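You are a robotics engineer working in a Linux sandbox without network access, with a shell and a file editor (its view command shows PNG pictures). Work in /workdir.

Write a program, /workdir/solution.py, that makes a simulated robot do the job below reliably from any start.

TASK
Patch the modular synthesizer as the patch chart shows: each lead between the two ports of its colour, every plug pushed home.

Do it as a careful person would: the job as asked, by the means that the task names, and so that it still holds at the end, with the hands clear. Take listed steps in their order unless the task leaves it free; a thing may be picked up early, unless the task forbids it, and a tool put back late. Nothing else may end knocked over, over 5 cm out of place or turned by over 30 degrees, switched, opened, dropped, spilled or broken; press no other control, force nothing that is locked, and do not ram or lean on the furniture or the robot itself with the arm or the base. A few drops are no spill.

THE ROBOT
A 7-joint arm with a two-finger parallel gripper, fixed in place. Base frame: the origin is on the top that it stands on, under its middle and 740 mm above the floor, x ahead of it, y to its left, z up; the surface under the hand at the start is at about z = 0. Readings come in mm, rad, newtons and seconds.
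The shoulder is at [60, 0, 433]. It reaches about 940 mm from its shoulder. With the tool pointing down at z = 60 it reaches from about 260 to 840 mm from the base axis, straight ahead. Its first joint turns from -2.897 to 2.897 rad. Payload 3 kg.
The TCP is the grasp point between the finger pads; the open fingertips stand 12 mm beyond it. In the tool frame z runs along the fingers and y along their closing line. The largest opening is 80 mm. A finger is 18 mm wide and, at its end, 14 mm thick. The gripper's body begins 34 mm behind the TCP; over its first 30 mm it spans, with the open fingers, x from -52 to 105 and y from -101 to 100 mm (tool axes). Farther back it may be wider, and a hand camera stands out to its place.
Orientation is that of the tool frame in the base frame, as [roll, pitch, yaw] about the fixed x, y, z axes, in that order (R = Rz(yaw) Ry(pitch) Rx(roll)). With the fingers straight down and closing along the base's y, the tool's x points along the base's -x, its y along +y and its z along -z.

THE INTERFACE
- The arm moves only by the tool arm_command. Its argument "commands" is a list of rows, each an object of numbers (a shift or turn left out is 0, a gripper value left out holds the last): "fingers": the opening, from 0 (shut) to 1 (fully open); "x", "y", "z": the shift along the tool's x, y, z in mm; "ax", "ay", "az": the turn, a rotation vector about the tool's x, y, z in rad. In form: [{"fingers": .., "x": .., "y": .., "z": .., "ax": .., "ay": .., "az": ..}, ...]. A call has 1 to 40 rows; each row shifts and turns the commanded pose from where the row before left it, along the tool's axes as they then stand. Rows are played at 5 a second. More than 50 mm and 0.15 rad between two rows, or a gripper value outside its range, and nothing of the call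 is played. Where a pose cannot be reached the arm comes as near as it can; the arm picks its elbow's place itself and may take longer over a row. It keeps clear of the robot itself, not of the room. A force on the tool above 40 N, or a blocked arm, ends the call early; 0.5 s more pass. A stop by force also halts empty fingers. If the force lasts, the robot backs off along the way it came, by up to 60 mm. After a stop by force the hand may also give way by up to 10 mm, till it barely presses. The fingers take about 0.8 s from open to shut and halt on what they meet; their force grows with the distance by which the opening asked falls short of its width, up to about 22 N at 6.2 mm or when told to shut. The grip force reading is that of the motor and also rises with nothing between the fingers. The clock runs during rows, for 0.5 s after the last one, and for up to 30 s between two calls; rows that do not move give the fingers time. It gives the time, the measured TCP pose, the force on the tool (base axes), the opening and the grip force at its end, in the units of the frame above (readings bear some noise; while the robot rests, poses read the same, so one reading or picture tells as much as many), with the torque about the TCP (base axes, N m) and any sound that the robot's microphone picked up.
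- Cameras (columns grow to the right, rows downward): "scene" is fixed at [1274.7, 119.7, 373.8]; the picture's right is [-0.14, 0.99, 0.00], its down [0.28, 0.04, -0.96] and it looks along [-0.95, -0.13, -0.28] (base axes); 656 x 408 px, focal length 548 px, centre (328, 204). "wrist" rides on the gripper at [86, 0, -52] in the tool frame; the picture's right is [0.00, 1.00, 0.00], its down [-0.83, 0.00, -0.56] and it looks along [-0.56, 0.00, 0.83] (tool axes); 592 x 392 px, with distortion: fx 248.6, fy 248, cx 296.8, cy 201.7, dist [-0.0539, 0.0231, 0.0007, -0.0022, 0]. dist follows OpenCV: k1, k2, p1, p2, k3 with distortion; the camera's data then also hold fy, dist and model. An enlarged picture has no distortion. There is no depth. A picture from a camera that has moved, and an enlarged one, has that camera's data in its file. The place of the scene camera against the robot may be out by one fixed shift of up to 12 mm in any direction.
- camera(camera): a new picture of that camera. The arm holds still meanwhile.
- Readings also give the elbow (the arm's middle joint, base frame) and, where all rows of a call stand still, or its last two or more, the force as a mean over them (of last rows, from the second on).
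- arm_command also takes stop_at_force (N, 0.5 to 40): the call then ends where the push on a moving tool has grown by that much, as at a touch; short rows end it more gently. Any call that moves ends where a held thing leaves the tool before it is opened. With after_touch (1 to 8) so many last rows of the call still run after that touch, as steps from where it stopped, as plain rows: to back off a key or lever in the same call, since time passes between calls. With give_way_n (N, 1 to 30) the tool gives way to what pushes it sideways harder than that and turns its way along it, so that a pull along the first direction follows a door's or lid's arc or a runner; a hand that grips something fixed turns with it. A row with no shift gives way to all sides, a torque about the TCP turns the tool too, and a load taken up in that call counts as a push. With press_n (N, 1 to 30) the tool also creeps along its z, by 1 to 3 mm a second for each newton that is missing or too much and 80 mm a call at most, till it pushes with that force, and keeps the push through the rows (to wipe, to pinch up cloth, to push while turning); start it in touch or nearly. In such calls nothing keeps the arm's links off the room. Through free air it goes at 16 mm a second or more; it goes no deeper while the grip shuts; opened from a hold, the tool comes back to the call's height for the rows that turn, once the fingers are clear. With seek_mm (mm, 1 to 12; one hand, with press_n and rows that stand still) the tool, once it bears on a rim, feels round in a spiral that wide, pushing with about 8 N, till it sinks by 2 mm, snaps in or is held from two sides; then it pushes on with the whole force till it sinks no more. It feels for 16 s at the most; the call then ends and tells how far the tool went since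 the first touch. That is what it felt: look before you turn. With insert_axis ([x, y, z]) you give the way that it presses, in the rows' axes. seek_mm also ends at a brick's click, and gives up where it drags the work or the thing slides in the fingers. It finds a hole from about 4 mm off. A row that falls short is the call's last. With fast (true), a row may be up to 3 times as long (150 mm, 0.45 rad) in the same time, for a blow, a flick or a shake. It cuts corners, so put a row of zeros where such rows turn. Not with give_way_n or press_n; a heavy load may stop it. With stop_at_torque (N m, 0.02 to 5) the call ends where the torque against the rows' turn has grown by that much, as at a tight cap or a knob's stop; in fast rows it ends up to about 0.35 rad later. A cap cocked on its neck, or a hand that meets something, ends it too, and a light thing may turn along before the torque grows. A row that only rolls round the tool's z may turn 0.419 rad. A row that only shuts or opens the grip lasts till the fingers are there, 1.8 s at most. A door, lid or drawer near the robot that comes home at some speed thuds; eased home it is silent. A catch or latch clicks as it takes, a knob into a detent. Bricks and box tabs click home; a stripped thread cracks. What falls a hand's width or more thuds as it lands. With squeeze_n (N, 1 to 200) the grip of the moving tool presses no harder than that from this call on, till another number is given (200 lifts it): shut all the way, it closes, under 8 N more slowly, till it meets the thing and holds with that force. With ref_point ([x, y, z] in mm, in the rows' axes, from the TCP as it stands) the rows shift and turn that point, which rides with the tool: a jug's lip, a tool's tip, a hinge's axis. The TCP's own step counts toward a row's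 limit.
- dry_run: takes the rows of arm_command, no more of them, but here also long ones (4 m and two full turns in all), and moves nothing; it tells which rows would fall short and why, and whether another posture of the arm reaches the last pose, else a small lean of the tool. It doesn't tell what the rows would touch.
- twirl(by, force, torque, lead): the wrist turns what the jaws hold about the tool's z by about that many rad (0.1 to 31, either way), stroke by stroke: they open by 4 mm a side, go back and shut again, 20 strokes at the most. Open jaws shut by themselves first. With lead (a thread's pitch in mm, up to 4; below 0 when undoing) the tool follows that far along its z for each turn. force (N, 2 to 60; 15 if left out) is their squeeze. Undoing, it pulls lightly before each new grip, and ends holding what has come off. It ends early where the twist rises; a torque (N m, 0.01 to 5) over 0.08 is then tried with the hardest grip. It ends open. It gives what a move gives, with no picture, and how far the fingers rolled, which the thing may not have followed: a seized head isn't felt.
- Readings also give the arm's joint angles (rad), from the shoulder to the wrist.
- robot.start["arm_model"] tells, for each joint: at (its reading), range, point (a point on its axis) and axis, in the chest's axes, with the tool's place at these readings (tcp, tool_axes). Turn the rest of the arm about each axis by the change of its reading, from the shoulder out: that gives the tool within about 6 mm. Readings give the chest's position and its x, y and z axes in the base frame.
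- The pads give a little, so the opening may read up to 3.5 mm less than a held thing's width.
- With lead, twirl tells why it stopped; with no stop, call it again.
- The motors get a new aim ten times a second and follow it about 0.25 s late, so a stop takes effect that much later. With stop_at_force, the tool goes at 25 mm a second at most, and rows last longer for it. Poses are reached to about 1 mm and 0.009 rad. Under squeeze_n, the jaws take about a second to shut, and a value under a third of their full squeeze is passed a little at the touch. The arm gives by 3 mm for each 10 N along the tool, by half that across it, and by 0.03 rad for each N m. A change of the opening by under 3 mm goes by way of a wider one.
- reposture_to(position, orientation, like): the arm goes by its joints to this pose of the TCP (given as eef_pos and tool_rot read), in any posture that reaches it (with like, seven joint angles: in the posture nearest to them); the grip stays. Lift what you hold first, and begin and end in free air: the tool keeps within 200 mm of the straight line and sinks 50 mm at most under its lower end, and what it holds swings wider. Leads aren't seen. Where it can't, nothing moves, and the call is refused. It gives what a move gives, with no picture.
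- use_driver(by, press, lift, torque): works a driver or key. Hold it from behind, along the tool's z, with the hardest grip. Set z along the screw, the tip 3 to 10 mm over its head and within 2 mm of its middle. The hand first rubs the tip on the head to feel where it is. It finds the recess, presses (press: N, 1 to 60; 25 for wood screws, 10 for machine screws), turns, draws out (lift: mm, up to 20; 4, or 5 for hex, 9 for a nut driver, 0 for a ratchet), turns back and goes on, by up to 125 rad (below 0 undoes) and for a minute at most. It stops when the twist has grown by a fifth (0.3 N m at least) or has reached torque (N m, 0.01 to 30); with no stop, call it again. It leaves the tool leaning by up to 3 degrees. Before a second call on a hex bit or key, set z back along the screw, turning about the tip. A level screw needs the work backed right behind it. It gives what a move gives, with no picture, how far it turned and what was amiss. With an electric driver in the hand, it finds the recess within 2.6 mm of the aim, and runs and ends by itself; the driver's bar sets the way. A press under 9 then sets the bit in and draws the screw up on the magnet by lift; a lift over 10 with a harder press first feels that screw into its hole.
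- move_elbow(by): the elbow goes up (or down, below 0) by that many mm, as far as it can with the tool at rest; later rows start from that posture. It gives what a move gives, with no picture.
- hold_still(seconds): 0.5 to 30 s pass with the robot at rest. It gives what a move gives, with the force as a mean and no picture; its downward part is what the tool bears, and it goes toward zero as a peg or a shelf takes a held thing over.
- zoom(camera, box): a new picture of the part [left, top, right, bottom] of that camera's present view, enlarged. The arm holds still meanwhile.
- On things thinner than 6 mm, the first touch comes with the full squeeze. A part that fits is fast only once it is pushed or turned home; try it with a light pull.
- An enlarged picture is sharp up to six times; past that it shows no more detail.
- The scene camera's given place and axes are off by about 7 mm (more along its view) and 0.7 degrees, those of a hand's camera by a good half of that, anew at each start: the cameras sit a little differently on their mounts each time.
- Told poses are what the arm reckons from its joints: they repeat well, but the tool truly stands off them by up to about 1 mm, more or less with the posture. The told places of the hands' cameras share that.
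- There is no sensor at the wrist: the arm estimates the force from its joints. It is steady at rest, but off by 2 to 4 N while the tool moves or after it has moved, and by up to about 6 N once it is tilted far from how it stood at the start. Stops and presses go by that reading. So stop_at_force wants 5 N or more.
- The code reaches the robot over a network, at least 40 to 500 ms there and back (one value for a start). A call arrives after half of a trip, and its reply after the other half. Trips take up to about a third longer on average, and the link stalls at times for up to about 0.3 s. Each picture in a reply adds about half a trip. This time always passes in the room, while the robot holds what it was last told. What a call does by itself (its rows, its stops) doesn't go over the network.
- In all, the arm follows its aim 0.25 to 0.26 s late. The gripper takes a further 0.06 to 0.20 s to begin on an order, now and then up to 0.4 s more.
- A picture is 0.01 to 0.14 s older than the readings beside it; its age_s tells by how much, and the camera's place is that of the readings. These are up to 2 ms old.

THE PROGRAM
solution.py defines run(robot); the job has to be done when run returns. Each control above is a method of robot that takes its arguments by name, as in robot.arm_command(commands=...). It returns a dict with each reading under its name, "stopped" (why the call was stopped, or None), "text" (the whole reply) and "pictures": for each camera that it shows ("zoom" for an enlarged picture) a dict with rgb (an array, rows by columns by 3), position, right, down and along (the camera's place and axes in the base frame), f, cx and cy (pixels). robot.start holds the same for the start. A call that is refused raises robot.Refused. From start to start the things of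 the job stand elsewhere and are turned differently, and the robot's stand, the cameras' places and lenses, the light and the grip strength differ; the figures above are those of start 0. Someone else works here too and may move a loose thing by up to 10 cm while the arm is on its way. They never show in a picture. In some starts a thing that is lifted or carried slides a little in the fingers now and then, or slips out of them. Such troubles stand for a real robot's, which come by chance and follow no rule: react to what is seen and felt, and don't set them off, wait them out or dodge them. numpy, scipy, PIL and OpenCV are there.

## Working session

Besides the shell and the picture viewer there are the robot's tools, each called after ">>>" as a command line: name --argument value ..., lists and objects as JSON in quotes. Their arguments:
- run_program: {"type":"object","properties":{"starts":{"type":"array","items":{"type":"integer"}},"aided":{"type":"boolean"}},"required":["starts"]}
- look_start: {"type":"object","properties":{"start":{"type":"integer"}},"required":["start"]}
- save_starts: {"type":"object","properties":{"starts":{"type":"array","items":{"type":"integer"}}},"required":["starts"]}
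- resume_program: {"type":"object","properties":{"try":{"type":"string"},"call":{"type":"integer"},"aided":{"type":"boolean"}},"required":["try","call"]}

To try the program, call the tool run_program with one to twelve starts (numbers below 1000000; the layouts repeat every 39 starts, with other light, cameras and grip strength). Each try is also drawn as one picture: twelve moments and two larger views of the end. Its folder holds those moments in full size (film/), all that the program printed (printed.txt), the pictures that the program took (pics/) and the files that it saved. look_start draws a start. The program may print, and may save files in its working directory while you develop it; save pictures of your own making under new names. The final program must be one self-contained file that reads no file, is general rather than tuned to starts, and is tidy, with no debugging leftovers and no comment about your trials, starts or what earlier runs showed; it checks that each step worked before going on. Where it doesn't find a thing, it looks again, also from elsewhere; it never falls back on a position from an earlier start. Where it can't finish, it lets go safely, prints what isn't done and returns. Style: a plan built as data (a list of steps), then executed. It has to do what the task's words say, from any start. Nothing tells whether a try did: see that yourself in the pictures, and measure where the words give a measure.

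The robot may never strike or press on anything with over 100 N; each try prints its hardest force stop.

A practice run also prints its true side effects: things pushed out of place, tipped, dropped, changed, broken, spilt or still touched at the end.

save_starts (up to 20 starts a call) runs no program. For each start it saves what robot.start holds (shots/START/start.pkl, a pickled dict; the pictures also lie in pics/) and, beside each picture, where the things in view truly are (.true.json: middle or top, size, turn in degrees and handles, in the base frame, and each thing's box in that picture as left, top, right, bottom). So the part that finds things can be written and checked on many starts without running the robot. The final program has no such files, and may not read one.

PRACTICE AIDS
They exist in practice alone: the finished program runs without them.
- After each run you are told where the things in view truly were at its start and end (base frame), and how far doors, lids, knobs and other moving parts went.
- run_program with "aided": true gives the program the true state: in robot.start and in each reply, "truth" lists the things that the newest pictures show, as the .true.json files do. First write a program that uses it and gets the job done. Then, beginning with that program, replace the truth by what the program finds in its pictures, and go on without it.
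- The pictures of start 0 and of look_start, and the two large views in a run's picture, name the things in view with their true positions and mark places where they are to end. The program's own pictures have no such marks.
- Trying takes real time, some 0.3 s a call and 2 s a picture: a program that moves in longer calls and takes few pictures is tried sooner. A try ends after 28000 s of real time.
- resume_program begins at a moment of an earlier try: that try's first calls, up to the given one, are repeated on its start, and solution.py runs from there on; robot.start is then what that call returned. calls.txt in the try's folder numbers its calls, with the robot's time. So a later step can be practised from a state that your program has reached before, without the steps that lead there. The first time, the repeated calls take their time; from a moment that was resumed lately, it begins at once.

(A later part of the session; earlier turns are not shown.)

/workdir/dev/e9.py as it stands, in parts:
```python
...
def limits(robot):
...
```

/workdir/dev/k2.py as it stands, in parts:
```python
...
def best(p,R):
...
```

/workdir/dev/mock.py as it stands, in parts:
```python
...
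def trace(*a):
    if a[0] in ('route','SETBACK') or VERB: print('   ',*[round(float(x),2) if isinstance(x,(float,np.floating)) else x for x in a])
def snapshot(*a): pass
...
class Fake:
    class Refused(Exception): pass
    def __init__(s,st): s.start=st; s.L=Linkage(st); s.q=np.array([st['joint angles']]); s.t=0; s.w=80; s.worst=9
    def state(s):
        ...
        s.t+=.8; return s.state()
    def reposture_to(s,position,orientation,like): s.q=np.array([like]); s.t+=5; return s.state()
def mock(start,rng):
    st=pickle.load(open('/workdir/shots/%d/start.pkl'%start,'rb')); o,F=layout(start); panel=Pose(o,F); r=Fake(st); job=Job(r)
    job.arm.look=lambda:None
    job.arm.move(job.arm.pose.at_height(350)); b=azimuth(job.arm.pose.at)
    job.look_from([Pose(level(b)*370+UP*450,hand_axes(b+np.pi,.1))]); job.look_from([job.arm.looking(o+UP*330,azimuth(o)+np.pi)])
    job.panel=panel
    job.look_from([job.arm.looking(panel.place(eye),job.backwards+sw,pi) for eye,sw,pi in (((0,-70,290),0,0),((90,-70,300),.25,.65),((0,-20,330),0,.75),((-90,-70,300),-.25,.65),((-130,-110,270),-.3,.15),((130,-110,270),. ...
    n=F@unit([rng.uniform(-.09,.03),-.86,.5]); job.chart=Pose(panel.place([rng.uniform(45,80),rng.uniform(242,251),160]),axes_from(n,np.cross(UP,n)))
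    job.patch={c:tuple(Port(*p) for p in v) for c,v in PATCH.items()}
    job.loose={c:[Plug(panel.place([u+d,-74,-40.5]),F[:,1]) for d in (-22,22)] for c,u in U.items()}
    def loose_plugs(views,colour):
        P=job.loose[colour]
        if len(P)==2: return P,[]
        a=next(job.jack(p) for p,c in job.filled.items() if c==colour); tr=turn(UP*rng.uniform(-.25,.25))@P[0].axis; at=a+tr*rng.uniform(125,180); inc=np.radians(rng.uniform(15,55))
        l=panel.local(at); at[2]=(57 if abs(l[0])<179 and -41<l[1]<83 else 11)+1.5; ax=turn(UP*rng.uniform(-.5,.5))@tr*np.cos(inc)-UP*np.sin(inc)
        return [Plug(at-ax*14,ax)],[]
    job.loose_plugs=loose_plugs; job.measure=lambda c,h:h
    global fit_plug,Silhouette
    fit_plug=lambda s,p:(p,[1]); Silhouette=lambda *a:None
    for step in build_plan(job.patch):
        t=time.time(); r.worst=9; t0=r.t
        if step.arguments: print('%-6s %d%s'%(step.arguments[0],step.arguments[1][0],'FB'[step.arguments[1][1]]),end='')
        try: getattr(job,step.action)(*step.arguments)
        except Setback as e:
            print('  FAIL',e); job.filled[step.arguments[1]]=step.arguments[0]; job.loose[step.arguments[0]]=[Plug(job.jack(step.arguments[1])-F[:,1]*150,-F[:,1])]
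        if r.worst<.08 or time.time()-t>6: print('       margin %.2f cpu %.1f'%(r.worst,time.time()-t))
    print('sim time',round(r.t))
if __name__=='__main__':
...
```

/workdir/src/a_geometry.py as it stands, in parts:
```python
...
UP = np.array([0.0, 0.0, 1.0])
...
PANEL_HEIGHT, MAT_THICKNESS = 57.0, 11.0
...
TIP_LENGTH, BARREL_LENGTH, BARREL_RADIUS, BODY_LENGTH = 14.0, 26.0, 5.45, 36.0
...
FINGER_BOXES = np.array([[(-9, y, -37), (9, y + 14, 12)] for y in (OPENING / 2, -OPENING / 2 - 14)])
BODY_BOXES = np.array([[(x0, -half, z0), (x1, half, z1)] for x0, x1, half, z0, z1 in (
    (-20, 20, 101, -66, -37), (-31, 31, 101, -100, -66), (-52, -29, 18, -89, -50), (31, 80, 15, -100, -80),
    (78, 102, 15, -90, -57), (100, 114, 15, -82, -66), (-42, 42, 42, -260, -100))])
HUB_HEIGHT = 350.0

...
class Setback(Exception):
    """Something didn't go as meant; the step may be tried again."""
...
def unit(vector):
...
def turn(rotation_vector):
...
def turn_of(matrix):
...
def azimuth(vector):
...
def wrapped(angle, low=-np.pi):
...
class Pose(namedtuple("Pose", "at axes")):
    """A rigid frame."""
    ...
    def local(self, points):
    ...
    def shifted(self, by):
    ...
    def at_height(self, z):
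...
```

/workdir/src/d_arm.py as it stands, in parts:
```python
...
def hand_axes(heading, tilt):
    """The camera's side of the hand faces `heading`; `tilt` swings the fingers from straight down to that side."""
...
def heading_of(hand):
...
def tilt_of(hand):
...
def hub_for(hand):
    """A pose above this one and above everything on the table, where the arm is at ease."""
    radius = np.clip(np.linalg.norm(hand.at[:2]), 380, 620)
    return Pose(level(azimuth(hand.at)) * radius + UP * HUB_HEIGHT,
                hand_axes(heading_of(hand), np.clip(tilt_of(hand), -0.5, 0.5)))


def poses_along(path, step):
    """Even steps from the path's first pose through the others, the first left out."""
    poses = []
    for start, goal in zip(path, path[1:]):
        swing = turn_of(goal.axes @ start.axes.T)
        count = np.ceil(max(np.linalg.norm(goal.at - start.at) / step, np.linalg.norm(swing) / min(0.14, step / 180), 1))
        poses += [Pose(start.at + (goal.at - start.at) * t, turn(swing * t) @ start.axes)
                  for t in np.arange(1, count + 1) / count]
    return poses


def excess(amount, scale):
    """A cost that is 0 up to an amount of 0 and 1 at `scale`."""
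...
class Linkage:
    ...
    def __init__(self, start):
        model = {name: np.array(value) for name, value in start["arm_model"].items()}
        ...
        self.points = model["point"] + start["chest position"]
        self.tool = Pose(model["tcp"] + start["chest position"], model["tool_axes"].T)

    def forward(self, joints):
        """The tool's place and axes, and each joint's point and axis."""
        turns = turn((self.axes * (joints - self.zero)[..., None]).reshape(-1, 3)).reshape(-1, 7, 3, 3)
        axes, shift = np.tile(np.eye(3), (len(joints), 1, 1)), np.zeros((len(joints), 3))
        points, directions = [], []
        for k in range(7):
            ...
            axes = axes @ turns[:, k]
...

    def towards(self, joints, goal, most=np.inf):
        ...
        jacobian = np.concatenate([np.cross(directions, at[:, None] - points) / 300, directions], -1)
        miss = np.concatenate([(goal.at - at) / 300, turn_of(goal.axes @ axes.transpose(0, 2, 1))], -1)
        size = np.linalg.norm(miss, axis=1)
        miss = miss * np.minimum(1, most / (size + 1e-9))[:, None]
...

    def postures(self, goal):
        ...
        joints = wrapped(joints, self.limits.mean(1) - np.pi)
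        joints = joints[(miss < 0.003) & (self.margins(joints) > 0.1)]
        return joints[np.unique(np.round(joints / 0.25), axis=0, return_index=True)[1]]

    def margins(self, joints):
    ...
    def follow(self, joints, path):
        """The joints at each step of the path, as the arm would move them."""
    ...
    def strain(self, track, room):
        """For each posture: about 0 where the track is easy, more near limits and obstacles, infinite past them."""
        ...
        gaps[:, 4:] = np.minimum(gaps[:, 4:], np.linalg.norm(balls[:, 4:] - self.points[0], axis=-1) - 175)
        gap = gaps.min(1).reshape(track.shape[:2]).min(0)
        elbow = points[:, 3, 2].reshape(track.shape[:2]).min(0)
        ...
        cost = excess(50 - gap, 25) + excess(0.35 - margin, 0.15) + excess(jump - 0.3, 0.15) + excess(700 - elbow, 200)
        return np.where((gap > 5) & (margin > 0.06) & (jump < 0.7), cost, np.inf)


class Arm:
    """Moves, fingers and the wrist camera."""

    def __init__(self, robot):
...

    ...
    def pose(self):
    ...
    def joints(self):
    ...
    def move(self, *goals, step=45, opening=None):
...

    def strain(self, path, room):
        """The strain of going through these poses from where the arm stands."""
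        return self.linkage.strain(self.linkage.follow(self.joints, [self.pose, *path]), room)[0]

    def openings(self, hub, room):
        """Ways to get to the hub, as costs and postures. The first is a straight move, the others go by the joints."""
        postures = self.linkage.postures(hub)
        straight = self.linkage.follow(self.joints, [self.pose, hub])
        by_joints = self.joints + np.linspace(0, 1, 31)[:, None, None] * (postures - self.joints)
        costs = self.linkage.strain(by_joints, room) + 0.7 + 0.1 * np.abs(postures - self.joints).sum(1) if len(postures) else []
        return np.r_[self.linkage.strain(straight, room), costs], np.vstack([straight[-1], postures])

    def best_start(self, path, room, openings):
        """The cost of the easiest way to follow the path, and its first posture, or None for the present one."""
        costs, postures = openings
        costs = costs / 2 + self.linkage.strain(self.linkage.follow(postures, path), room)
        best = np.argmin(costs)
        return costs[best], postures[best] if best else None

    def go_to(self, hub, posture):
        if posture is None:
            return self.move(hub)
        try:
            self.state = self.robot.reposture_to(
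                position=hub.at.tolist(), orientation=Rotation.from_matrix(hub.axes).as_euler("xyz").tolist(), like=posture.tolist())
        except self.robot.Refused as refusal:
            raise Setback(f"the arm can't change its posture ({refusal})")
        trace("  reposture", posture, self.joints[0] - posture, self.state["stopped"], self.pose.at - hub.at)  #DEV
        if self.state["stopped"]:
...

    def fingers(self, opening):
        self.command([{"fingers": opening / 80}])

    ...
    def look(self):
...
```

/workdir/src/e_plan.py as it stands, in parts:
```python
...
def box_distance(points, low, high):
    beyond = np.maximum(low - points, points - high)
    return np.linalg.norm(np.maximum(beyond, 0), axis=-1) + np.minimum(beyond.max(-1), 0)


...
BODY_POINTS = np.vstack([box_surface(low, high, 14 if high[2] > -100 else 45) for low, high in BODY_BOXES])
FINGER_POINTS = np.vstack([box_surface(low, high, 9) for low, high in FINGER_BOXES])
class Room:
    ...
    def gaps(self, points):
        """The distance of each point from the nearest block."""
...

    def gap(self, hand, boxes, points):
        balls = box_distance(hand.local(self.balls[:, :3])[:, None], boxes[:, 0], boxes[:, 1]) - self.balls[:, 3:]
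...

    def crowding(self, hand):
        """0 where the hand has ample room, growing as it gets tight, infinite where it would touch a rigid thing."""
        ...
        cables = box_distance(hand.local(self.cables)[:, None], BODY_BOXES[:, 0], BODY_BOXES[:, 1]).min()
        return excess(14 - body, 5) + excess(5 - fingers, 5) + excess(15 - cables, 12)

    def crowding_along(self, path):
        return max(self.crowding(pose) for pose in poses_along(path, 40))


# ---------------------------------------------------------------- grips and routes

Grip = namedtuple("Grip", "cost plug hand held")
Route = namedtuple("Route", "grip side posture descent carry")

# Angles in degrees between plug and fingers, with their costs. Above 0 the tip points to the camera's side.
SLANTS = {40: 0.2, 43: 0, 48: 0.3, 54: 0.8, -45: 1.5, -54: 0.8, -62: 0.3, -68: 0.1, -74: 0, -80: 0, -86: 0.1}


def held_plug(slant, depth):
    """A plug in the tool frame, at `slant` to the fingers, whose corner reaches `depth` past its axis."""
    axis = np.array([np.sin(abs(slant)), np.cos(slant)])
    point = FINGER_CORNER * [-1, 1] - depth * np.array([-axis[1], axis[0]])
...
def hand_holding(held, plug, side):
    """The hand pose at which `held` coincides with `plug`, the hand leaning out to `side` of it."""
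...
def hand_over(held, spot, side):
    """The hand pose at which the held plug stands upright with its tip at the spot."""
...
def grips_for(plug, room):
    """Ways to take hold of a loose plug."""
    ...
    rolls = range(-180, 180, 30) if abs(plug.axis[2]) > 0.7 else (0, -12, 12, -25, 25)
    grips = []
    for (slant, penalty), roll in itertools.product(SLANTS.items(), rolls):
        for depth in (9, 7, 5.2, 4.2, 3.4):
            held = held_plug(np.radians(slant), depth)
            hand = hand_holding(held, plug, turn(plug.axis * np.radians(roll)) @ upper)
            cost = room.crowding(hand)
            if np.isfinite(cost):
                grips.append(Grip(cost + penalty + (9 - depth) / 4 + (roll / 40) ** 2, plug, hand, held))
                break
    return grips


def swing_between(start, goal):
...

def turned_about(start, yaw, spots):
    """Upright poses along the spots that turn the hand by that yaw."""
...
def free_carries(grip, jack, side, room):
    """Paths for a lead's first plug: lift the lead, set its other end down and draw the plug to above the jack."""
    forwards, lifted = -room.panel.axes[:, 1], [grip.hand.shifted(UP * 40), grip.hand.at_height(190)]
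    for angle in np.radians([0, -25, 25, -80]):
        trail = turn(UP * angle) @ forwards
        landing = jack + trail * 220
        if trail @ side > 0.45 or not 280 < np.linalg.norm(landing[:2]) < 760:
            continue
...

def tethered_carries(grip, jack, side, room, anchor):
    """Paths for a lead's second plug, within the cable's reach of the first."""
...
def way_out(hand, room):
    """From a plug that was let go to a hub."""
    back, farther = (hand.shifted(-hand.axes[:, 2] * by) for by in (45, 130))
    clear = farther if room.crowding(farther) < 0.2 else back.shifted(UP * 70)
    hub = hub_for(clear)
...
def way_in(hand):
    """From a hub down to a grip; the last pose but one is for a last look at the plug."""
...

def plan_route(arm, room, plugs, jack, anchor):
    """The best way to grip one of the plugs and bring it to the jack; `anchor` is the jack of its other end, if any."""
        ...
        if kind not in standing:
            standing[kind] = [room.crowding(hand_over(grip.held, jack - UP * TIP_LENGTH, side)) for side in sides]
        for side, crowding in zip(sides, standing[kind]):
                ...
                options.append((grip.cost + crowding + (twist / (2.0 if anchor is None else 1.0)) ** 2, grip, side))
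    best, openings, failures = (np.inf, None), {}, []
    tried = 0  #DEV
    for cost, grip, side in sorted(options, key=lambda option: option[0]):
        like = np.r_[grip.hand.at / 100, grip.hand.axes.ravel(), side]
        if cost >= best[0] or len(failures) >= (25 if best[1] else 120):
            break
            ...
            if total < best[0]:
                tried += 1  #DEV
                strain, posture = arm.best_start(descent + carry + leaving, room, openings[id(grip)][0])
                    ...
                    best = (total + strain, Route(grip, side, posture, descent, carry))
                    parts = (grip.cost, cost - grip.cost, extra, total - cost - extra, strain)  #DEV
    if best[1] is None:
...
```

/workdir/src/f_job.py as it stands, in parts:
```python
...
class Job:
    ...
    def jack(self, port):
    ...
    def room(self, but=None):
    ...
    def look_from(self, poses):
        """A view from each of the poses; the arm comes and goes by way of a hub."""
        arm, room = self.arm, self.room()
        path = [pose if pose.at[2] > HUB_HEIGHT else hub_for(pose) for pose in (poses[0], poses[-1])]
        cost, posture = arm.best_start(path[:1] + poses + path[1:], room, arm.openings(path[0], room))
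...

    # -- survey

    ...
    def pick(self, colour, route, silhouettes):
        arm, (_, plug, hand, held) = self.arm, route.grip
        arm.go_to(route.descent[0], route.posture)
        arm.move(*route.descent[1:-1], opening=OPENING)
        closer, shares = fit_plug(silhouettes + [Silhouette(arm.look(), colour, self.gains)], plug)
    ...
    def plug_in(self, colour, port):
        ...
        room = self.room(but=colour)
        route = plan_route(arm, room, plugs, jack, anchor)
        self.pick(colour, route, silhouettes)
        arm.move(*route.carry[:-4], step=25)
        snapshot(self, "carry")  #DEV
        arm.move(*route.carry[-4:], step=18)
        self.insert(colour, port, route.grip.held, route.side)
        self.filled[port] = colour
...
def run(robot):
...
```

```bash
cd /workdir; python3 - <<'E'
s=open('src/d_arm.py').read()
s=s.replace("""        self.tool = Pose(model["tcp"] + start["chest position"], model["tool_axes"].T)
""","""        self.tool = Pose(model["tcp"] + start["chest position"], model["tool_axes"].T)
        self.skews = np.cross(np.eye(3), (self.axes / np.linalg.norm(self.axes, axis=1, keepdims=True))[:, None])
""")
s=s.replace("""        turns = turn((self.axes * (joints - self.zero)[..., None]).reshape(-1, 3)).reshape(-1, 7, 3, 3)
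""","""        angles = (joints - self.zero)[..., None, None]
        turns = np.eye(3) + np.sin(angles) * self.skews + (1 - np.cos(angles)) * (self.skews @ self.skews)
""")
s=s.replace("""        miss = np.concatenate([(goal.at - at) / 300, turn_of(goal.axes @ axes.transpose(0, 2, 1))], -1)
""","""        swing = goal.axes @ axes.transpose(0, 2, 1)
        miss = np.column_stack([(goal.at - at) / 300, (swing - swing.transpose(0, 2, 1))[:, [2, 0, 1], [1, 2, 0]] / 2])
""")
s=s.replace("""        joints = joints[(miss < 0.003) & (self.margins(joints) > 0.1)]
        return joints[np.unique(np.round(joints / 0.25), axis=0, return_index=True)[1]]
""","""        aligned = (self.forward(joints)[1] * goal.axes).sum((1, 2)) > 2.9
        distinct = []
        for posture in joints[aligned & (miss < 0.003) & (self.margins(joints) > 0.1)]:
            if all(np.abs(posture - other).max() > 0.22 for other in distinct):
                distinct.append(posture)
        return np.reshape(distinct, (-1, 7))
""")
open('src/d_arm.py','w').write(s)
s=open('src/e_plan.py').read()
s=s.replace("excess(15 - cables, 12)","excess(15 - cables, 9)")
s=s.replace("np.radians([0, -25, 25, -80])","np.radians([0, -25, 25, -50, 50, -80])")
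s=s.replace("if trail @ side > 0.45 or not 280 < np.linalg.norm(landing[:2]) < 760:","if trail @ side > 0.35 or not 290 < np.linalg.norm((jack + trail * 160)[:2]) < 740:")
s=s.replace("""    best, openings, failures = (np.inf, None), {}, []
    tried = 0  #DEV
""","""    best, openings, examined, tried = (np.inf, None), {}, [], 0
""")
s=s.replace("len(failures) >= (25 if best[1] else 120)","tried >= (90 if best[1] else 500)").replace("failures","examined").replace("tried += 1  #DEV","tried += 1")
open('src/e_plan.py','w').write(s)
E
cat > /tmp/p.py <<'E'
import sys; sys.argv=['x']
exec(open('/workdir/dev/mock.py').read())
import cProfile,pstats
cProfile.run('mock(10,np.random.default_rng(10))','/tmp/prof'); pstats.Stats('/tmp/prof').sort_stats('cumtime').print_stats(14)
E
python3 /tmp/p.py | cut -c1-150
```

```text
purple 5B    route slant 43 lean -40 cost [1.89 0.22 2.45 0.   4.48] n 5 100 keys 11 via [ 180. -151.  177.] rep
purple 3B    route slant -62 lean -180 cost [ 1.46  0.3   0.28 -0.    0.93] n 4 4 keys 5 via [ 71. -71.  89.] rep
orange 4B    route slant 48 lean 160 cost [2.05 2.55 2.16 0.27 1.28] n 26 40 keys 11 via [ 229. -184.  177.] rep
orange 5F    route slant 43 lean -130 cost [0.   0.35 0.28 0.   1.58] n 42 90 keys 5 via [187. -57.  88.] rep
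blue   2B    route slant 43 lean 160 cost [ 1.89  2.05  2.16 -0.    2.3 ] n 26 60 keys 11 via [ 119. -184.  195.] rep
blue   4F    route slant -68 lean -170 cost [ 0.66  0.26  0.28 -0.    0.53] n 8 6 keys 5 via [ 74. -83.  88.] 
yellow 1B    route slant 40 lean 40 cost [3.29 1.21 0.69 0.   5.21] n 14 95 keys 6 via [ -32. -130.  178.] rep
yellow 3F    route slant -74 lean -180 cost [0.03 0.08 0.28 0.   0.91] n 7 8 keys 5 via [  7. -73.  87.] rep
green  0B    route slant 43 lean 30 cost [1.89 0.17 0.69 1.49 4.42] n 13 96 keys 6 via [ -77. -124.  177.] rep
       margin 0.17 cpu 9.1
green  2F    route slant -80 lean -180 cost [0.   0.19 0.28 0.   1.03] n 11 11 keys 5 via [-48. -76.  87.] rep
red    0F    route slant -74 lean 160 cost [1.75 1.95 2.24 0.   2.74] n 13 90 keys 11 via [   9. -221.  176.] 
       margin 0.12 cpu 6.9
red    1F    route slant -74 lean -170 cost [ 2.59  0.22  0.28 -0.    0.32] n 3 2 keys 5 via [-51. -81.  89.] 
sim time 545
Wed Dec 23 21:28:14 2026    /tmp/prof

         26486433 function calls (26458507 primitive calls) in 41.737 seconds

   Ordered by: cumulative time
   List reduced from 392 to 14 due to restriction <14>

   ncalls  tottime  percall  cumtime  percall filename:lineno(function)
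        1    0.000    0.000   41.778   41.778 {built-in method builtins.exec}
        1    0.000    0.000   41.778   41.778 <string>:1(<module>)
        1    0.001    0.001   41.777   41.777 <string>:23(mock)
       12    0.002    0.000   41.613    3.468 <string>:1100(plug_in)
       12    0.037    0.003   40.500    3.375 <string>:892(plan_route)
    48407    0.121    0.000   24.431    0.001 <string>:776(crowding)
    90669    0.360    0.000   22.563    0.000 <string>:772(gap)
     1682    0.005    0.000   22.066    0.013 <string>:785(crowding_along)
   586784    6.845    0.000   21.442    0.000 <string>:731(box_distance)
    21267    0.014    0.000   21.064    0.001 {built-in method builtins.max}
    39217    0.028    0.000   21.037    0.001 <string>:786(<genexpr>)
    91635    0.325    0.000   19.360    0.000 <string>:768(gaps)
  1677214   13.036    0.000   13.036    0.000 {method 'reduce' of 'numpy.ufunc' objects}
      618    0.012    0.000   11.886    0.019 <string>:674(best_start)
```

```bash
cd /workdir; python3 - <<'E'
s=open('src/e_plan.py').read()
s=s.replace("""    beyond = np.maximum(low - points, points - high)
    return np.linalg.norm(np.maximum(beyond, 0), axis=-1) + np.minimum(beyond.max(-1), 0)
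""","""    low, high = np.asarray(low), np.asarray(high)
    beyond = [np.maximum(low[..., k] - points[..., k], points[..., k] - high[..., k]) for k in range(3)]
    return np.sqrt(sum(np.maximum(b, 0) ** 2 for b in beyond)) + np.minimum(np.max(beyond, axis=0), 0)
""")
i=s.index("    def gap(self, hand"); j=s.index("# ---------------------------------------------------------------- grips")
s=s[:i]+'''    def crowding(self, hands):
        """For each pose: 0 with ample room, more as it gets tight, infinite where the hand would touch a rigid thing."""
        at, axes = np.array([hand.at for hand in hands])[:, None], np.array([hand.axes for hand in hands])

        def from_boxes(points, boxes):
            return box_distance(((points - at) @ axes)[:, :, None], boxes[:, 0], boxes[:, 1]).min(-1)

        fingers, body = (np.minimum(self.gaps(at + points @ axes.transpose(0, 2, 1)).min(1),
                                    (from_boxes(self.balls[:, :3], boxes) - self.balls[:, 3]).min(1))
                         for points, boxes in ((FINGER_POINTS, FINGER_BOXES), (BODY_POINTS, BODY_BOXES)))
        cost = excess(14 - body, 5) + excess(5 - fingers, 5) + excess(15 - from_boxes(self.cables, BODY_BOXES).min(1), 9)
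        return np.where((fingers > 0.5) & (body > 2), cost, np.inf)

    def crowding_along(self, path):
        """The crowding on a way, where the hand may be a little farther from it than at its ends."""
        return self.crowding([pose for pose in poses_along(path, 40) if pose.at[2] < 290] or path[-1:]).max()


'''+s[j:]
s=s.replace("""    def crowding_along(self, path):
        \"\"\"The crowding on a way, where the hand may be a little farther from it than at its ends.\"\"\"
""","""    def crowding_along(self, path):
""")
s=s.replace("""        for depth in (9, 7, 5.2, 4.2, 3.4):
            held = held_plug(np.radians(slant), depth)
            hand = hand_holding(held, plug, turn(plug.axis * np.radians(roll)) @ upper)
            cost = room.crowding(hand)
            if np.isfinite(cost):
                grips.append(Grip(cost + penalty + (9 - depth) / 4 + (roll / 40) ** 2, plug, hand, held))
                break
    return grips
""","""        helds = [held_plug(np.radians(slant), depth) for depth in depths]
        hands = [hand_holding(held, plug, turn(plug.axis * np.radians(roll)) @ upper) for held in helds]
        costs = room.crowding(hands) + penalty + (depths[0] - depths) / 4 + (roll / 40) ** 2
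        best = np.argmin(costs)
        grips.append(Grip(costs[best], plug, hands[best], helds[best]))
    return [grip for grip in grips if np.isfinite(grip.cost)]
""")
s=s.replace("    grips = []\n    for (slant","    depths, grips = np.array([9, 7, 5.2, 4.2, 3.4]), []\n    for (slant")
s=s.replace("room.crowding(farther) < 0.2","room.crowding([farther])[0] < 0.2")
s=s.replace("[room.crowding(hand_over(grip.held, jack - UP * TIP_LENGTH, side)) for side in sides]","room.crowding([hand_over(grip.held, jack - UP * TIP_LENGTH, side) for side in sides])")
open('src/e_plan.py','w').write(s)
s=open('src/d_arm.py').read()
s=s.replace("""        return np.where((gap > 5)""","""        self.last = np.column_stack([gap, margin, np.minimum(track - self.limits[:, 0], self.limits[:, 1] - track).min(0).argmin(1) + 1, jump, elbow])  #DEV
        return np.where((gap > 5)""")
s=s.replace("""        best = np.argmin(costs)
""","""        best = np.argmin(costs)
        self.last = np.r_[self.linkage.last[best], openings[0][best]]  #DEV
""")
open('src/d_arm.py','w').write(s)
s=open('src/e_plan.py').read()
s=s.replace("total - cost - extra, strain)  #DEV","total - cost - extra, strain, *arm.last)  #DEV\n                trace('     try', round(np.degrees(np.arctan2(grip.held.axis[0], grip.held.axis[2]))), round(np.degrees(wrapped(azimuth(side) - azimuth(room.panel.axes[:, 1])))), len(carry), total, strain, arm.last) if TRIES else 0  #DEV")
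s=s.replace("SLANTS = {","TRIES = 0  #DEV\nSLANTS = {")
open('src/e_plan.py','w').write(s)
E
sed -i "s/if a\[0\] in ('route','SETBACK')/if a[0] in ('route','SETBACK','     try')/" dev/mock.py
cat > /tmp/p.py <<'E'
import sys; sys.argv=['x']
exec(open('/workdir/dev/mock.py').read())
TRIES=1
bp=build_plan
build_plan=lambda p:bp(p)[:1]
mock(10,np.random.default_rng(10))
E
python3 /tmp/p.py | cut -c1-150 | head -40
```

```text
purple 5B         try 43 -40 6 2.0 inf [-17.46  -0.25   7.     0.35 416.17   0.18]
         try 43 -40 6 2.19 inf [-16.64  -0.25   7.     0.35 419.19   0.18]
         try 43 -40 6 2.19 inf [ 16.36  -0.9    4.     0.53 290.3    0.18]
         try 43 -40 6 2.5 inf [-17.47  -0.25   7.     0.35 416.16   0.18]
         try 43 -40 6 2.69 inf [-16.63  -0.25   7.     0.35 419.25   0.18]
         try 43 -40 6 2.69 inf [ 15.43  -0.9    4.     0.96 275.39   0.18]
         try 43 -40 6 2.76 inf [-15.65  -0.26   7.     0.35 422.72   0.18]
         try 43 -40 6 3.26 inf [-15.76  -0.26   7.     0.35 422.33   0.18]
         try 43 -40 6 3.95 inf [-14.83  -0.27   7.     0.35 425.51   0.18]
         try 43 -40 11 4.45 inf [ 48.34  -0.36   1.     0.84 469.17   0.18]
         try 43 -40 11 4.64 inf [ 46.55  -0.39   1.     0.84 472.16   0.18]
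         try 43 -40 11 4.64 inf [  5.27  -0.9    4.     0.84 241.33   0.18]
         try 43 -40 11 4.95 inf [ 48.41  -0.36   1.     0.84 467.67   0.18]
         try 43 -40 11 5.14 inf [ 46.6   -0.39   1.     0.84 472.09   0.18]
         try 43 -40 11 5.14 inf [  6.7   -0.9    4.     0.91 236.39   0.18]
         try 43 -40 11 5.21 inf [ 42.2   -0.45   1.     0.84 477.87   0.18]
         try 43 -40 11 5.71 inf [ 42.16  -0.46   1.     0.84 477.92   0.18]
         try 43 -40 11 6.4 inf [ 39.97  -0.49   1.     0.84 480.08   0.18]
         try 43 -40 6 2.0 inf [-19.01  -0.23   7.     0.31 410.2    0.18]
         try 43 -40 6 2.19 inf [-18.25  -0.24   7.     0.31 413.17   0.18]
         try 43 -40 6 2.19 inf [-12.67  -0.29   7.     0.58 386.42   0.18]
         try 43 -40 6 2.5 inf [-19.01  -0.23   7.     0.31 410.19   0.18]
         try 43 -40 6 2.69 inf [-18.24  -0.24   7.     0.31 413.22   0.18]
         try 43 -40 6 2.69 inf [ 12.19  -0.91   4.     0.75 242.69   0.18]
         try 43 -40 6 2.76 inf [-17.41  -0.25   7.     0.31 416.38   0.18]
         try 43 -40 6 3.26 inf [-17.51  -0.25   7.     0.31 416.     0.18]
         try 43 -40 6 3.95 inf [-16.79  -0.25   7.     0.31 418.67   0.18]
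         try 43 -40 11 4.45 4.48 [ 60.32   0.16   7.     0.31 430.93   2.23]
         try 43 -40 11 4.64 4.47 [ 60.17   0.16   7.     0.31 431.99   2.23]
         try 43 -40 11 4.64 inf [  3.23  -0.92   1.     0.54 255.25   0.18]
         try 43 -40 11 4.95 4.49 [ 60.4    0.16   7.     0.31 430.34   2.23]
         try 43 -40 11 5.14 4.48 [ 60.25   0.16   7.     0.31 431.45   2.23]
         try 43 -40 11 5.14 inf [ 50.63  -0.78   4.     1.17 241.07   0.18]
         try 43 -40 11 5.21 4.43 [ 59.69   0.16   7.     0.31 435.23   2.23]
         try 43 -40 11 5.71 4.42 [ 59.6    0.16   7.     0.31 435.78   2.23]
         try 43 -40 11 6.4 4.36 [ 58.73   0.16   7.     0.31 440.11   2.23]
         try 43 -60 6 2.15 inf [-111.15   -2.99    2.      3.45  117.88    0.18]
         try 43 -60 6 2.34 inf [-115.94  -13.57    1.     10.65  120.77    0.18]
         try 43 -60 6 2.34 inf [-149.81  -26.27    7.     15.17  110.72    0.18]
         try 43 -60 6 2.65 inf [-134.04  -30.9     1.     28.95  110.38    0.18]
```

```bash
cd /workdir; python3 - <<'E'
s=open('src/d_arm.py').read()
i=s.index("    def strain(self, path, room):"); j=s.index("    def fingers(self")
s=s[:i]+'''    def strain(self, path, room):
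        """The strain of going through these poses from where the arm stands."""
        return self.linkage.strain(self.linkage.follow(self.joints, [self.pose, *path]), room)[0]

    def prepare(self, path, room):
        """Go from hub to hub, to the path's first pose, in the posture from which the path is easiest."""
        linkage, hub = self.linkage, path[0]
        postures = linkage.postures(hub)
        track = self.joints + np.linspace(0, 1, 31)[:, None, None] * (postures - self.joints)
        places = linkage.forward(track.reshape(-1, 7))[0].reshape(31, -1, 3)
        stray = np.linalg.norm(places - np.linspace(self.pose.at, hub.at, 31)[:, None], axis=-1).max(0)
        costs = linkage.strain(linkage.follow(postures, path), room) + linkage.strain(track, room) / 4 + 0.7 + (stray / 120) ** 2
        straight = self.strain(path, room)
        trace("  prepare", straight, costs.min(initial=np.inf), stray[np.argmin(costs)] if len(costs) else 0)  #DEV
        if straight < costs.min(initial=np.inf):
            return self.move(hub)
        if not np.isfinite(costs).any():
            raise Setback("the way ahead is out of reach")
        try:
            self.state = self.robot.reposture_to(position=hub.at.tolist(), like=postures[np.argmin(costs)].tolist(),
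                                                 orientation=Rotation.from_matrix(hub.axes).as_euler("xyz").tolist())
        except self.robot.Refused as refusal:
            raise Setback(f"the arm can't change its posture ({refusal})")
        trace("  reposture", postures[np.argmin(costs)], self.joints[0] - postures[np.argmin(costs)], self.state["stopped"], self.pose.at - hub.at)  #DEV
        if self.state["stopped"]:
            raise Setback(f"a move was stopped ({self.state['stopped']})")

'''+s[j:]
s=s.replace("""        self.last = np.column_stack([gap, margin, np.minimum(track - self.limits[:, 0], self.limits[:, 1] - track).min(0).argmin(1) + 1, jump, elbow])  #DEV
""","""        self.last = np.column_stack([gap, margin, np.minimum(track - self.limits[:, 0], self.limits[:, 1] - track).min(0).argmin(1) + 1, jump, elbow])[np.argmin(np.where((gap > 5) & (margin > 0.06) & (jump < 0.7), cost, np.inf))] if len(gap) else 0  #DEV
""")
s=s.replace("""

class Arm:""","""
    def least_strain(self, path, room):
        return self.strain(self.follow(self.postures(path[0]), path), room).min(initial=np.inf)


class Arm:""")
s=s.replace("gap = gaps.min(1).reshape(track.shape[:2]).min(0)","gap = gaps.min(1).reshape(track.shape[:2]).min(0)")
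open('src/d_arm.py','w').write(s)

s=open('src/e_plan.py').read()
i=s.index("def turned_about"); j=s.index("def tethered_carries")
s=s[:i]+'''def free_carries(held, jack, side, room):
    """Paths for a lead's first plug: set the hanging end down, then draw the plug to above the jack."""
    for angle in np.radians([0, -25, 25, -50, 50, -80]):
        trail = turn(UP * angle) @ -room.panel.axes[:, 1]
        landing = jack + trail * 220
        if trail @ side > 0.35 or not 290 < np.linalg.norm((jack + trail * 160)[:2]) < 740:
            continue
        start = landing + side * 55 - UP * (room.gaps(landing + UP * 20) - 20).clip(0, PANEL_HEIGHT - MAT_THICKNESS)
        crossed = [np.linalg.norm(np.linspace(jack, landing, 12) - spot, axis=1).min() for spot in room.jacks]
        across = np.cross(UP, trail) * np.sign(np.cross(UP, trail) @ side)
        for aside in (0, 50):
            halfway = jack + (start - jack) * [0.4, 0.4, 0] + across * aside
            path = [hand_over(held, spot, side) for spot in (start + UP * 190, start + UP * 120, halfway + UP * 40, jack + UP * 25)]
            yield 2 * angle ** 2 + excess(45 - np.array(crossed), 15).sum() + aside / 100, [hub_for(path[0])] + path


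'''+s[j:]
i=s.index("def plan_route")
s=s[:i]+'''def options_for(plugs, jack, room, twist_scale):
    """Pairs of a grip and a side that the hand leans to at the jack, cheapest first, near repeats left out."""
    sides = [turn(UP * angle) @ room.panel.axes[:, 1] for angle in np.radians(np.arange(0, 360, 10))]
    crowding, options, given = {}, [], []
    for grip in (grip for plug in plugs for grip in grips_for(plug, room)):
        seated = [hand_over(grip.held, jack - UP * TIP_LENGTH, side) for side in sides]
        if tuple(grip.held.front) not in crowding:
            crowding[tuple(grip.held.front)] = room.crowding(seated)
        options += [(grip.cost + cost + (swing_between(grip.hand, hand) / twist_scale) ** 2, grip, side)
                    for side, hand, cost in zip(sides, seated, crowding[tuple(grip.held.front)]) if np.isfinite(cost)]
    for cost, grip, side in sorted(options, key=lambda option: option[0]):
        marks = np.r_[grip.hand.at / 100, grip.hand.axes.ravel(), side]
        if not given or np.abs(np.array(given) - marks).max(1).min() > 0.19:
            given.append(marks)
            yield cost, grip, side


def plan_route(linkage, room, plugs, jack, anchor):
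    """The best way to grip one of the plugs and bring it to the jack; `anchor` is the jack of its other end, if any."""
    best, known = (np.inf, None), {}

    def once(key, work):
        if key not in known:
            known[key] = work()
        return known[key]

    def cheapest(carries, before, after):
        ranked = sorted(((cost + room.crowding_along(path), path) for cost, path in carries), key=lambda item: item[0])
        return min(((cost + linkage.least_strain(before + path + after, room), path) for cost, path in ranked[:2] if cost < best[0]),
                   key=lambda item: item[0], default=(np.inf, None))

    for count, (cost, grip, side) in enumerate(options_for(plugs, jack, room, 4.0 if anchor is None else 1.0)):
        if cost >= best[0] or count >= (60 if best[1] else 300):
            break
        descent, seated = way_in(grip.hand), hand_over(grip.held, jack - UP * TIP_LENGTH, side)
        leaving, stance = [seated] + way_out(seated, room), tuple(np.r_[grip.held.axis, side].round(2))
        cost += once(("descent", tuple(grip.hand.at)), lambda: room.crowding_along(descent[1:3]))
        cost += once(("leaving", stance), lambda: room.crowding_along(leaving[1:4]))
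        if cost + once(("seated", stance), lambda: linkage.least_strain(leaving, room)) >= best[0]:
            continue
        if anchor is None:
            lift = [grip.hand.shifted(UP * 40), grip.hand.at_height(190), hub_for(grip.hand)]
            cost += once(("lift", tuple(grip.hand.at)), lambda: linkage.least_strain(descent + lift, room))
            extra, carry = once(("carry", stance), lambda: cheapest(free_carries(grip.held, jack, side, room), [], leaving))
        else:
            lift, (extra, carry) = [], cheapest(tethered_carries(grip, jack, side, room, anchor), descent, leaving)
        trace('     try', round(np.degrees(np.arctan2(grip.held.axis[0], grip.held.axis[2]))), round(np.degrees(wrapped(azimuth(side) - azimuth(room.panel.axes[:, 1])))), cost, extra, linkage.last) if TRIES else 0  #DEV
        if cost + extra < best[0]:
            best = (cost + extra, Route(grip, side, descent, lift, carry, leaving))
            parts = (grip.cost, cost - grip.cost, extra, known["seated", stance])  #DEV
    if best[1] is None:
        raise Setback("no way was found to grip the plug and bring it to its jack")
    trace("route", "slant %.0f" % np.degrees(np.arctan2(best[1].grip.held.axis[0], best[1].grip.held.axis[2])), "lean %.0f" % np.degrees(wrapped(azimuth(best[1].side) - azimuth(room.panel.axes[:, 1]))), "cost", np.array(parts), "n", count, "via", room.panel.local(best[1].carry[-4].at - jack + room.panel.at).round(), room.panel.local(best[1].carry[-2].at - jack + room.panel.at).round())  #DEV
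    return best[1]


'''
s=s.replace('Route = namedtuple("Route", "grip side posture descent carry")','Route = namedtuple("Route", "grip side descent lift carry leaving")')
open('src/e_plan.py','w').write(s)

s=open('src/f_job.py').read()
i=s.index("        arm, room = self.arm, self.room()\n        path ="); j=s.index("    # -- survey")
s=s[:i]+'''        arm, views = self.arm, []
        first, last = (pose if pose.at[2] > HUB_HEIGHT else hub_for(pose) for pose in (poses[0], poses[-1]))
        arm.prepare([first, *poses, last], self.room())
        for pose in poses:
            arm.move(pose, opening=0)
            views.append(arm.look())
        arm.move(last)
        return views

'''+s[j:]
s=s.replace("        arm.go_to(route.descent[0], route.posture)\n","")
s=s.replace("""        route = plan_route(arm, room, plugs, jack, anchor)
        self.pick(colour, route, silhouettes)
        arm.move(*route.carry[:-4], step=25)
        snapshot(self, "carry")  #DEV
        arm.move(*route.carry[-4:], step=18)
""","""        route = plan_route(arm.linkage, room, plugs, jack, anchor)
        arm.prepare(route.descent + (route.lift or route.carry + route.leaving), room)
        self.pick(colour, route, silhouettes)
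        if route.lift:
            arm.move(*route.lift, step=30)
            arm.prepare(route.carry + route.leaving, room)
            arm.move(route.carry[1], step=25)
        snapshot(self, "carry")  #DEV
        arm.move(*route.carry[2 if route.lift else 0:], step=18)
""")
open('src/f_job.py','w').write(s)
E
sed -i "s/print('sim time',round(r.t))/print('sim time',round(r.t),'repostures',r.n)/; s/s.q=np.array(\[like\]); s.t+=5/s.q=np.array([like]); s.n+=1; s.t+=5/; s/s.t=0; s.w=80/s.t=0; s.n=0; s.w=80/" dev/mock.py
(python3 dev/mock.py 6 33 > /tmp/a.txt 2>&1 &  python3 dev/mock.py 10 9 > /tmp/b.txt 2>&1; wait); cat /tmp/a.txt /tmp/b.txt
```

```text
== start 6
purple 5B    route slant 40 lean 40 cost [2.93 1.27 0.03 0.03] n 16 via [ -43. -169.  178.] [-21. -63.  74.]
purple 3B    route slant -62 lean -180 cost [0.3  0.3  0.8  0.17] n 11 via [  46. -107.   89.] [ -0. -16.  74.]
orange 4B    route slant 48 lean 150 cost [2.04 4.64 3.57 0.48] n 8 via [ 135. -199.  177.] [ 51. -86.  73.]
orange 5F  FAIL no way was found to grip the plug and bring it to its jack
blue   2B    route slant 43 lean 40 cost [1.78 1.29 0.23 0.23] n 10 via [ -43. -169.  177.] [-21. -62.  73.]
blue   4F    route slant -68 lean -180 cost [0.1  0.22 0.48 0.21] n 6 via [-50. -65.  88.] [  0. -15.  73.]
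yellow 1B    route slant 43 lean 40 cost [1.78 1.63 0.4  0.4 ] n 12 via [ -43. -169.  177.] [-21. -62.  73.]
yellow 3F    route slant -68 lean -170 cost [0.47 0.04 0.56 0.23] n 3 via [-49. -60.  88.] [  3. -15.  73.]
green  0B    route slant -62 lean 160 cost [4.09 4.59 3.1  1.17] n 24 via [ 146. -204.  175.] [ 56. -88.  71.]
green  2F    route slant -86 lean -180 cost [4.57 0.16 1.36 1.09] n 1 via [ -8. -58.  87.] [ -0. -19.  72.]
red    0F    route slant 43 lean 140 cost [2.72 0.74 3.34 1.59] n 36 via [ 126. -192.  177.] [ 46. -82.  73.]
red    1F    route slant -74 lean -180 cost [0.09 0.09 0.99 0.71] n 10 via [ 25. -76.  87.] [ -0. -15.  72.]
sim time 483 repostures 10
== start 33
purple 5B    route slant 43 lean 40 cost [1.78 1.08 0.04 0.04] n 18 via [ -43. -169.  177.] [-21. -62.  73.]
purple 3B    route slant -62 lean -180 cost [0.3  0.31 0.64 0.23] n 3 via [ 42. -93.  89.] [ -0. -16.  74.]
orange 4B    route slant 48 lean 150 cost [2.04 3.62 3.14 1.18] n 11 via [ 135. -199.  177.] [ 51. -86.  73.]
orange 5F    route slant -74 lean -160 cost [2.97 0.03 0.93 0.26] n 11 via [ 25. -50.  86.] [  7. -19.  71.]
blue   2B    route slant 43 lean 40 cost [1.78 1.85 0.22 0.22] n 10 via [ -43. -169.  177.] [-21. -62.  73.]
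blue   4F    route slant -68 lean 170 cost [0.2  0.22 0.65 0.37] n 7 via [-67. -63.  88.] [ -3. -15.  73.]
yellow 1B    route slant 43 lean 40 cost [1.78 2.12 0.38 0.38] n 16 via [ -43. -169.  177.] [-21. -62.  73.]
yellow 3F    route slant -74 lean -180 cost [0.14 0.02 0.87 0.6 ] n 2 via [-49. -79.  87.] [ -0. -15.  72.]
green  0B    route slant 43 lean 40 cost [1.78 0.33 0.65 0.65] n 28 via [ -43. -169.  177.] [-21. -62.  73.]
green  2F    route slant -80 lean -180 cost [0.42 0.14 1.46 1.2 ] n 5 via [-65. -69.  87.] [ -0. -14.  72.]
red    0F    route slant 43 lean 160 cost [1.78 0.88 4.37 2.6 ] n 42 via [ 146. -204.  177.] [ 56. -88.  73.]
red    1F    route slant -68 lean -170 cost [0.1  0.07 0.84 0.59] n 7 via [ 28. -84.  88.] [  3. -15.  73.]
sim time 493 repostures 5
== start 10
purple 5B    route slant 43 lean 40 cost [1.78 1.14 1.37 0.95] n 38 via [ -43. -169.  177.] [-21. -62.  73.]
purple 3B    route slant -62 lean -180 cost [1.46 0.09 0.69 0.23] n 2 via [ 39. -91.  88.] [ -0. -18.  73.]
orange 4B    route slant -62 lean 160 cost [2.04 4.51 2.35 0.25] n 16 via [ 146. -204.  175.] [ 56. -88.  71.]
orange 5F    route slant 43 lean -140 cost [0.   0.53 0.93 0.64] n 25 via [ 45. -42.  88.] [ 10. -12.  73.]
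blue   2B    route slant 43 lean 160 cost [1.78 1.46 2.56 0.63] n 14 via [ 146. -204.  177.] [ 56. -88.  73.]
blue   4F    route slant 43 lean -180 cost [0.59 0.61 0.62 0.19] n 6 via [-14. -65.  88.] [ -0. -16.  73.]
yellow 1B    route slant 43 lean 160 cost [1.78 4.43 5.17 3.21] n 23 via [ 146. -204.  177.] [ 56. -88.  73.]
       margin 0.07 cpu 0.9
yellow 3F  FAIL no way was found to grip the plug and bring it to its jack
green  0B    route slant -62 lean 160 cost [2.04 4.17 5.81 3.79] n 23 via [ 146. -204.  175.] [ 56. -88.  71.]
       margin 0.07 cpu 1.0
green  2F  FAIL no way was found to grip the plug and bring it to its jack
red    0F    route slant -86 lean 160 cost [1.84 0.74 3.83 2.25] n 15 via [ 147. -202.  176.] [ 57. -86.  72.]
red    1F    route slant -68 lean -170 cost [3.96 0.44 1.18 0.21] n 2 via [ 32. -64.  86.] [  4. -21.  71.]
sim time 491 repostures 20
== start 9
purple 5B    route slant 43 lean -150 cost [1.78 0.77 2.21 0.69] n 38 via [-135. -199.  177.] [-51. -85.  73.]
purple 3B    route slant 43 lean 160 cost [0.   0.15 0.47 0.1 ] n 3 via [ -3. -84.  88.] [ -5. -15.  73.]
orange 4B    route slant -62 lean -160 cost [2.04 4.72 2.76 0.83] n 16 via [-146. -204.  175.] [-56. -88.  71.]
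orange 5F    route slant 48 lean 160 cost [1.01 0.14 0.6  0.33] n 5 via [-66. -52.  88.] [ -6. -17.  73.]
blue   2B    route slant 43 lean 160 cost [1.78 0.79 2.06 0.06] n 12 via [ 146. -204.  177.] [ 56. -88.  73.]
blue   4F    route slant -62 lean -180 cost [1.56 0.47 0.75 0.47] n 5 via [-30. -59.  89.] [ -0. -16.  74.]
yellow 1B    route slant 43 lean 160 cost [1.78 1.14 2.42 0.48] n 18 via [ 146. -204.  177.] [ 56. -88.  73.]
yellow 3F  FAIL no way was found to grip the plug and bring it to its jack
green  0B    route slant 43 lean 150 cost [1.78 1.5  5.1  3.2 ] n 19 via [ 135. -199.  177.] [ 51. -85.  73.]
green  2F  FAIL no way was found to grip the plug and bring it to its jack
red    0F    route slant -74 lean 150 cost [1.74 0.75 2.45 0.67] n 15 via [ 136. -198.  175.] [ 51. -85.  71.]
red    1F  FAIL no way was found to grip the plug and bring it to its jack
sim time 442 repostures 9
```

```bash
cd /workdir; python3 - <<'E'
s=open('src/d_arm.py').read()
i=s.index("    radius = np.clip(np.linalg.norm(hand.at[:2]), 380, 620)"); j=s.index("def poses_along")
s=s[:i]+'''    axes = hand_axes(heading_of(hand), np.clip(tilt_of(hand), -0.85, 0.85))
    wrist = (hand.at - axes[:, 2] * WRIST_LENGTH) * [1, 1, 0]
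    outwards = np.clip(np.linalg.norm(wrist), 390, 660) - np.linalg.norm(wrist)
    return Pose(hand.at + unit(wrist) * outwards, axes).at_height(HUB_HEIGHT)


'''+s[j:]
open('src/d_arm.py','w').write(s)
s=open('src/a_geometry.py').read()
s=s.replace("HUB_HEIGHT = 350.0","WRIST_LENGTH, HUB_HEIGHT = 207.0, 350.0")
open('src/a_geometry.py','w').write(s)
s=open('src/e_plan.py').read()
s=s.replace("for angle in np.radians([0, -25, 25, -50, 50, -80]):\n        trail = turn(UP * angle)","for angle, cost in TRAILS.items():\n        trail = turn(UP * np.radians(angle))")
s=s.replace("yield 2 * angle ** 2 + excess(45 - np.array(crossed), 15).sum() + aside / 100","yield cost + excess(45 - np.array(crossed), 22).sum() + aside / 100")
s=s.replace("SLANTS = {","SLANTS = {",1).replace("\n\ndef held_plug","\n# Angles in degrees from the synthesizer's front at which a lead's free end may be laid, with their costs.\nTRAILS = {0: 0, -25: 1, 25: 1, -50: 9, 50: 9, -80: 5}\n\n\ndef held_plug",1).replace("}\n\n# Angles in degrees from","}\n# Angles in degrees from")
s=s.replace("cost = excess(14 - body, 5) + excess(5 - fingers, 5) + excess(15 - from_boxes(self.cables, BODY_BOXES).min(1), 9)","cables = from_boxes(self.cables, np.vstack([BODY_BOXES, FINGER_BOXES])).min(1)\n        cost = excess(14 - body, 5) + excess(5 - fingers, 5) + excess(12 - cables, 8)")
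open('src/e_plan.py','w').write(s)
E
(python3 dev/mock.py 6 33 > /tmp/a.txt 2>&1 &  python3 dev/mock.py 10 9 > /tmp/b.txt 2>&1; wait); cat /tmp/a.txt /tmp/b.txt | cut -c1-125 | grep -v 'F    route'
```

```text
== start 6
purple 5B    route slant 40 lean 40 cost [2.93 1.26 0.03 0.03] n 16 via [ -43. -169.  178.] [-21. -63.  74.]
purple 3B    route slant -62 lean -180 cost [0.3  0.3  0.8  0.17] n 11 via [  46. -107.   89.] [ -0. -16.  74.]
orange 4B    route slant 43 lean -170 cost [1.78 1.64 8.74 0.94] n 9 via [-205. -104.  223.] [-81. -48.  73.]
blue   2B    route slant 43 lean 40 cost [1.78 1.28 0.23 0.23] n 10 via [ -43. -169.  177.] [-21. -62.  73.]
yellow 1B    route slant 43 lean 40 cost [1.78 1.62 0.4  0.4 ] n 12 via [ -43. -169.  177.] [-21. -62.  73.]
green  0B    route slant 43 lean 30 cost [1.78 0.3  0.58 0.57] n 28 via [ -33. -163.  177.] [-17. -59.  73.]
sim time 504 repostures 10
== start 33
purple 5B    route slant 43 lean 40 cost [1.78 1.07 0.04 0.04] n 18 via [ -43. -169.  177.] [-21. -62.  73.]
purple 3B    route slant -62 lean -180 cost [0.3  0.31 0.64 0.23] n 3 via [ 42. -93.  89.] [ -0. -16.  74.]
orange 4B    route slant 43 lean -170 cost [1.78 0.82 8.66 1.13] n 17 via [-205. -104.  223.] [-81. -48.  73.]
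blue   2B    route slant 43 lean 40 cost [1.78 1.84 0.22 0.22] n 10 via [ -43. -169.  177.] [-21. -62.  73.]
yellow 1B    route slant 43 lean 40 cost [1.78 2.1  0.38 0.38] n 16 via [ -43. -169.  177.] [-21. -62.  73.]
green  0B    route slant 43 lean 40 cost [1.78 0.33 0.65 0.65] n 28 via [ -43. -169.  177.] [-21. -62.  73.]
sim time 494 repostures 6
== start 10
purple 5B    route slant 43 lean 40 cost [1.78 1.13 1.15 0.95] n 38 via [ -43. -169.  177.] [-21. -62.  73.]
purple 3B    route slant -62 lean -180 cost [1.46 0.09 0.69 0.23] n 2 via [ 39. -91.  88.] [ -0. -18.  73.]
orange 4B    route slant 43 lean -170 cost [1.78 1.6  8.3  0.23] n 19 via [-205. -104.  223.] [-81. -48.  73.]
blue   2B    route slant 43 lean 160 cost [1.78 1.15 9.79 0.6 ] n 22 via [ 146. -204.  177.] [ 56. -88.  73.]
yellow 1B    route slant 43 lean 160 cost [ 1.78  4.34 10.95  1.76] n 31 via [ 146. -204.  177.] [ 56. -88.  73.]
       margin 0.07 cpu 1.0
yellow 3F  FAIL no way was found to grip the plug and bring it to its jack
green  0B    route slant -54 lean 50 cost [7.15 1.81 7.17 0.56] n 23 via [  42. -157.  176.] [ 11. -58.  72.]
       margin 0.08 cpu 0.9
sim time 505 repostures 15
== start 9
purple 5B    route slant 40 lean 40 cost [2.93 0.69 1.43 0.98] n 38 via [ -43. -169.  178.] [-21. -63.  74.]
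purple 3B    route slant 43 lean -180 cost [0.   0.36 0.74 0.14] n 5 via [  60. -103.   88.] [ -0. -16.  73.]
orange 4B    route slant 43 lean -170 cost [1.78 2.01 7.95 0.29] n 19 via [-205. -104.  223.] [-81. -48.  73.]
blue   2B    route slant 43 lean -170 cost [1.78 0.84 5.89 0.09] n 14 via [-205. -104.  177.] [-81. -48.  73.]
yellow 1B    route slant 43 lean 160 cost [1.78 1.11 9.56 0.36] n 28 via [ 146. -204.  177.] [ 56. -88.  73.]
yellow 3F  FAIL no way was found to grip the plug and bring it to its jack
green  0B    route slant 43 lean 150 cost [ 1.78  1.49 11.97  2.79] n 21 via [ 135. -199.  177.] [ 51. -85.  73.]
green  2F  FAIL no way was found to grip the plug and bring it to its jack
red    1F  FAIL no way was found to grip the plug and bring it to its jack
sim time 443 repostures 13
```

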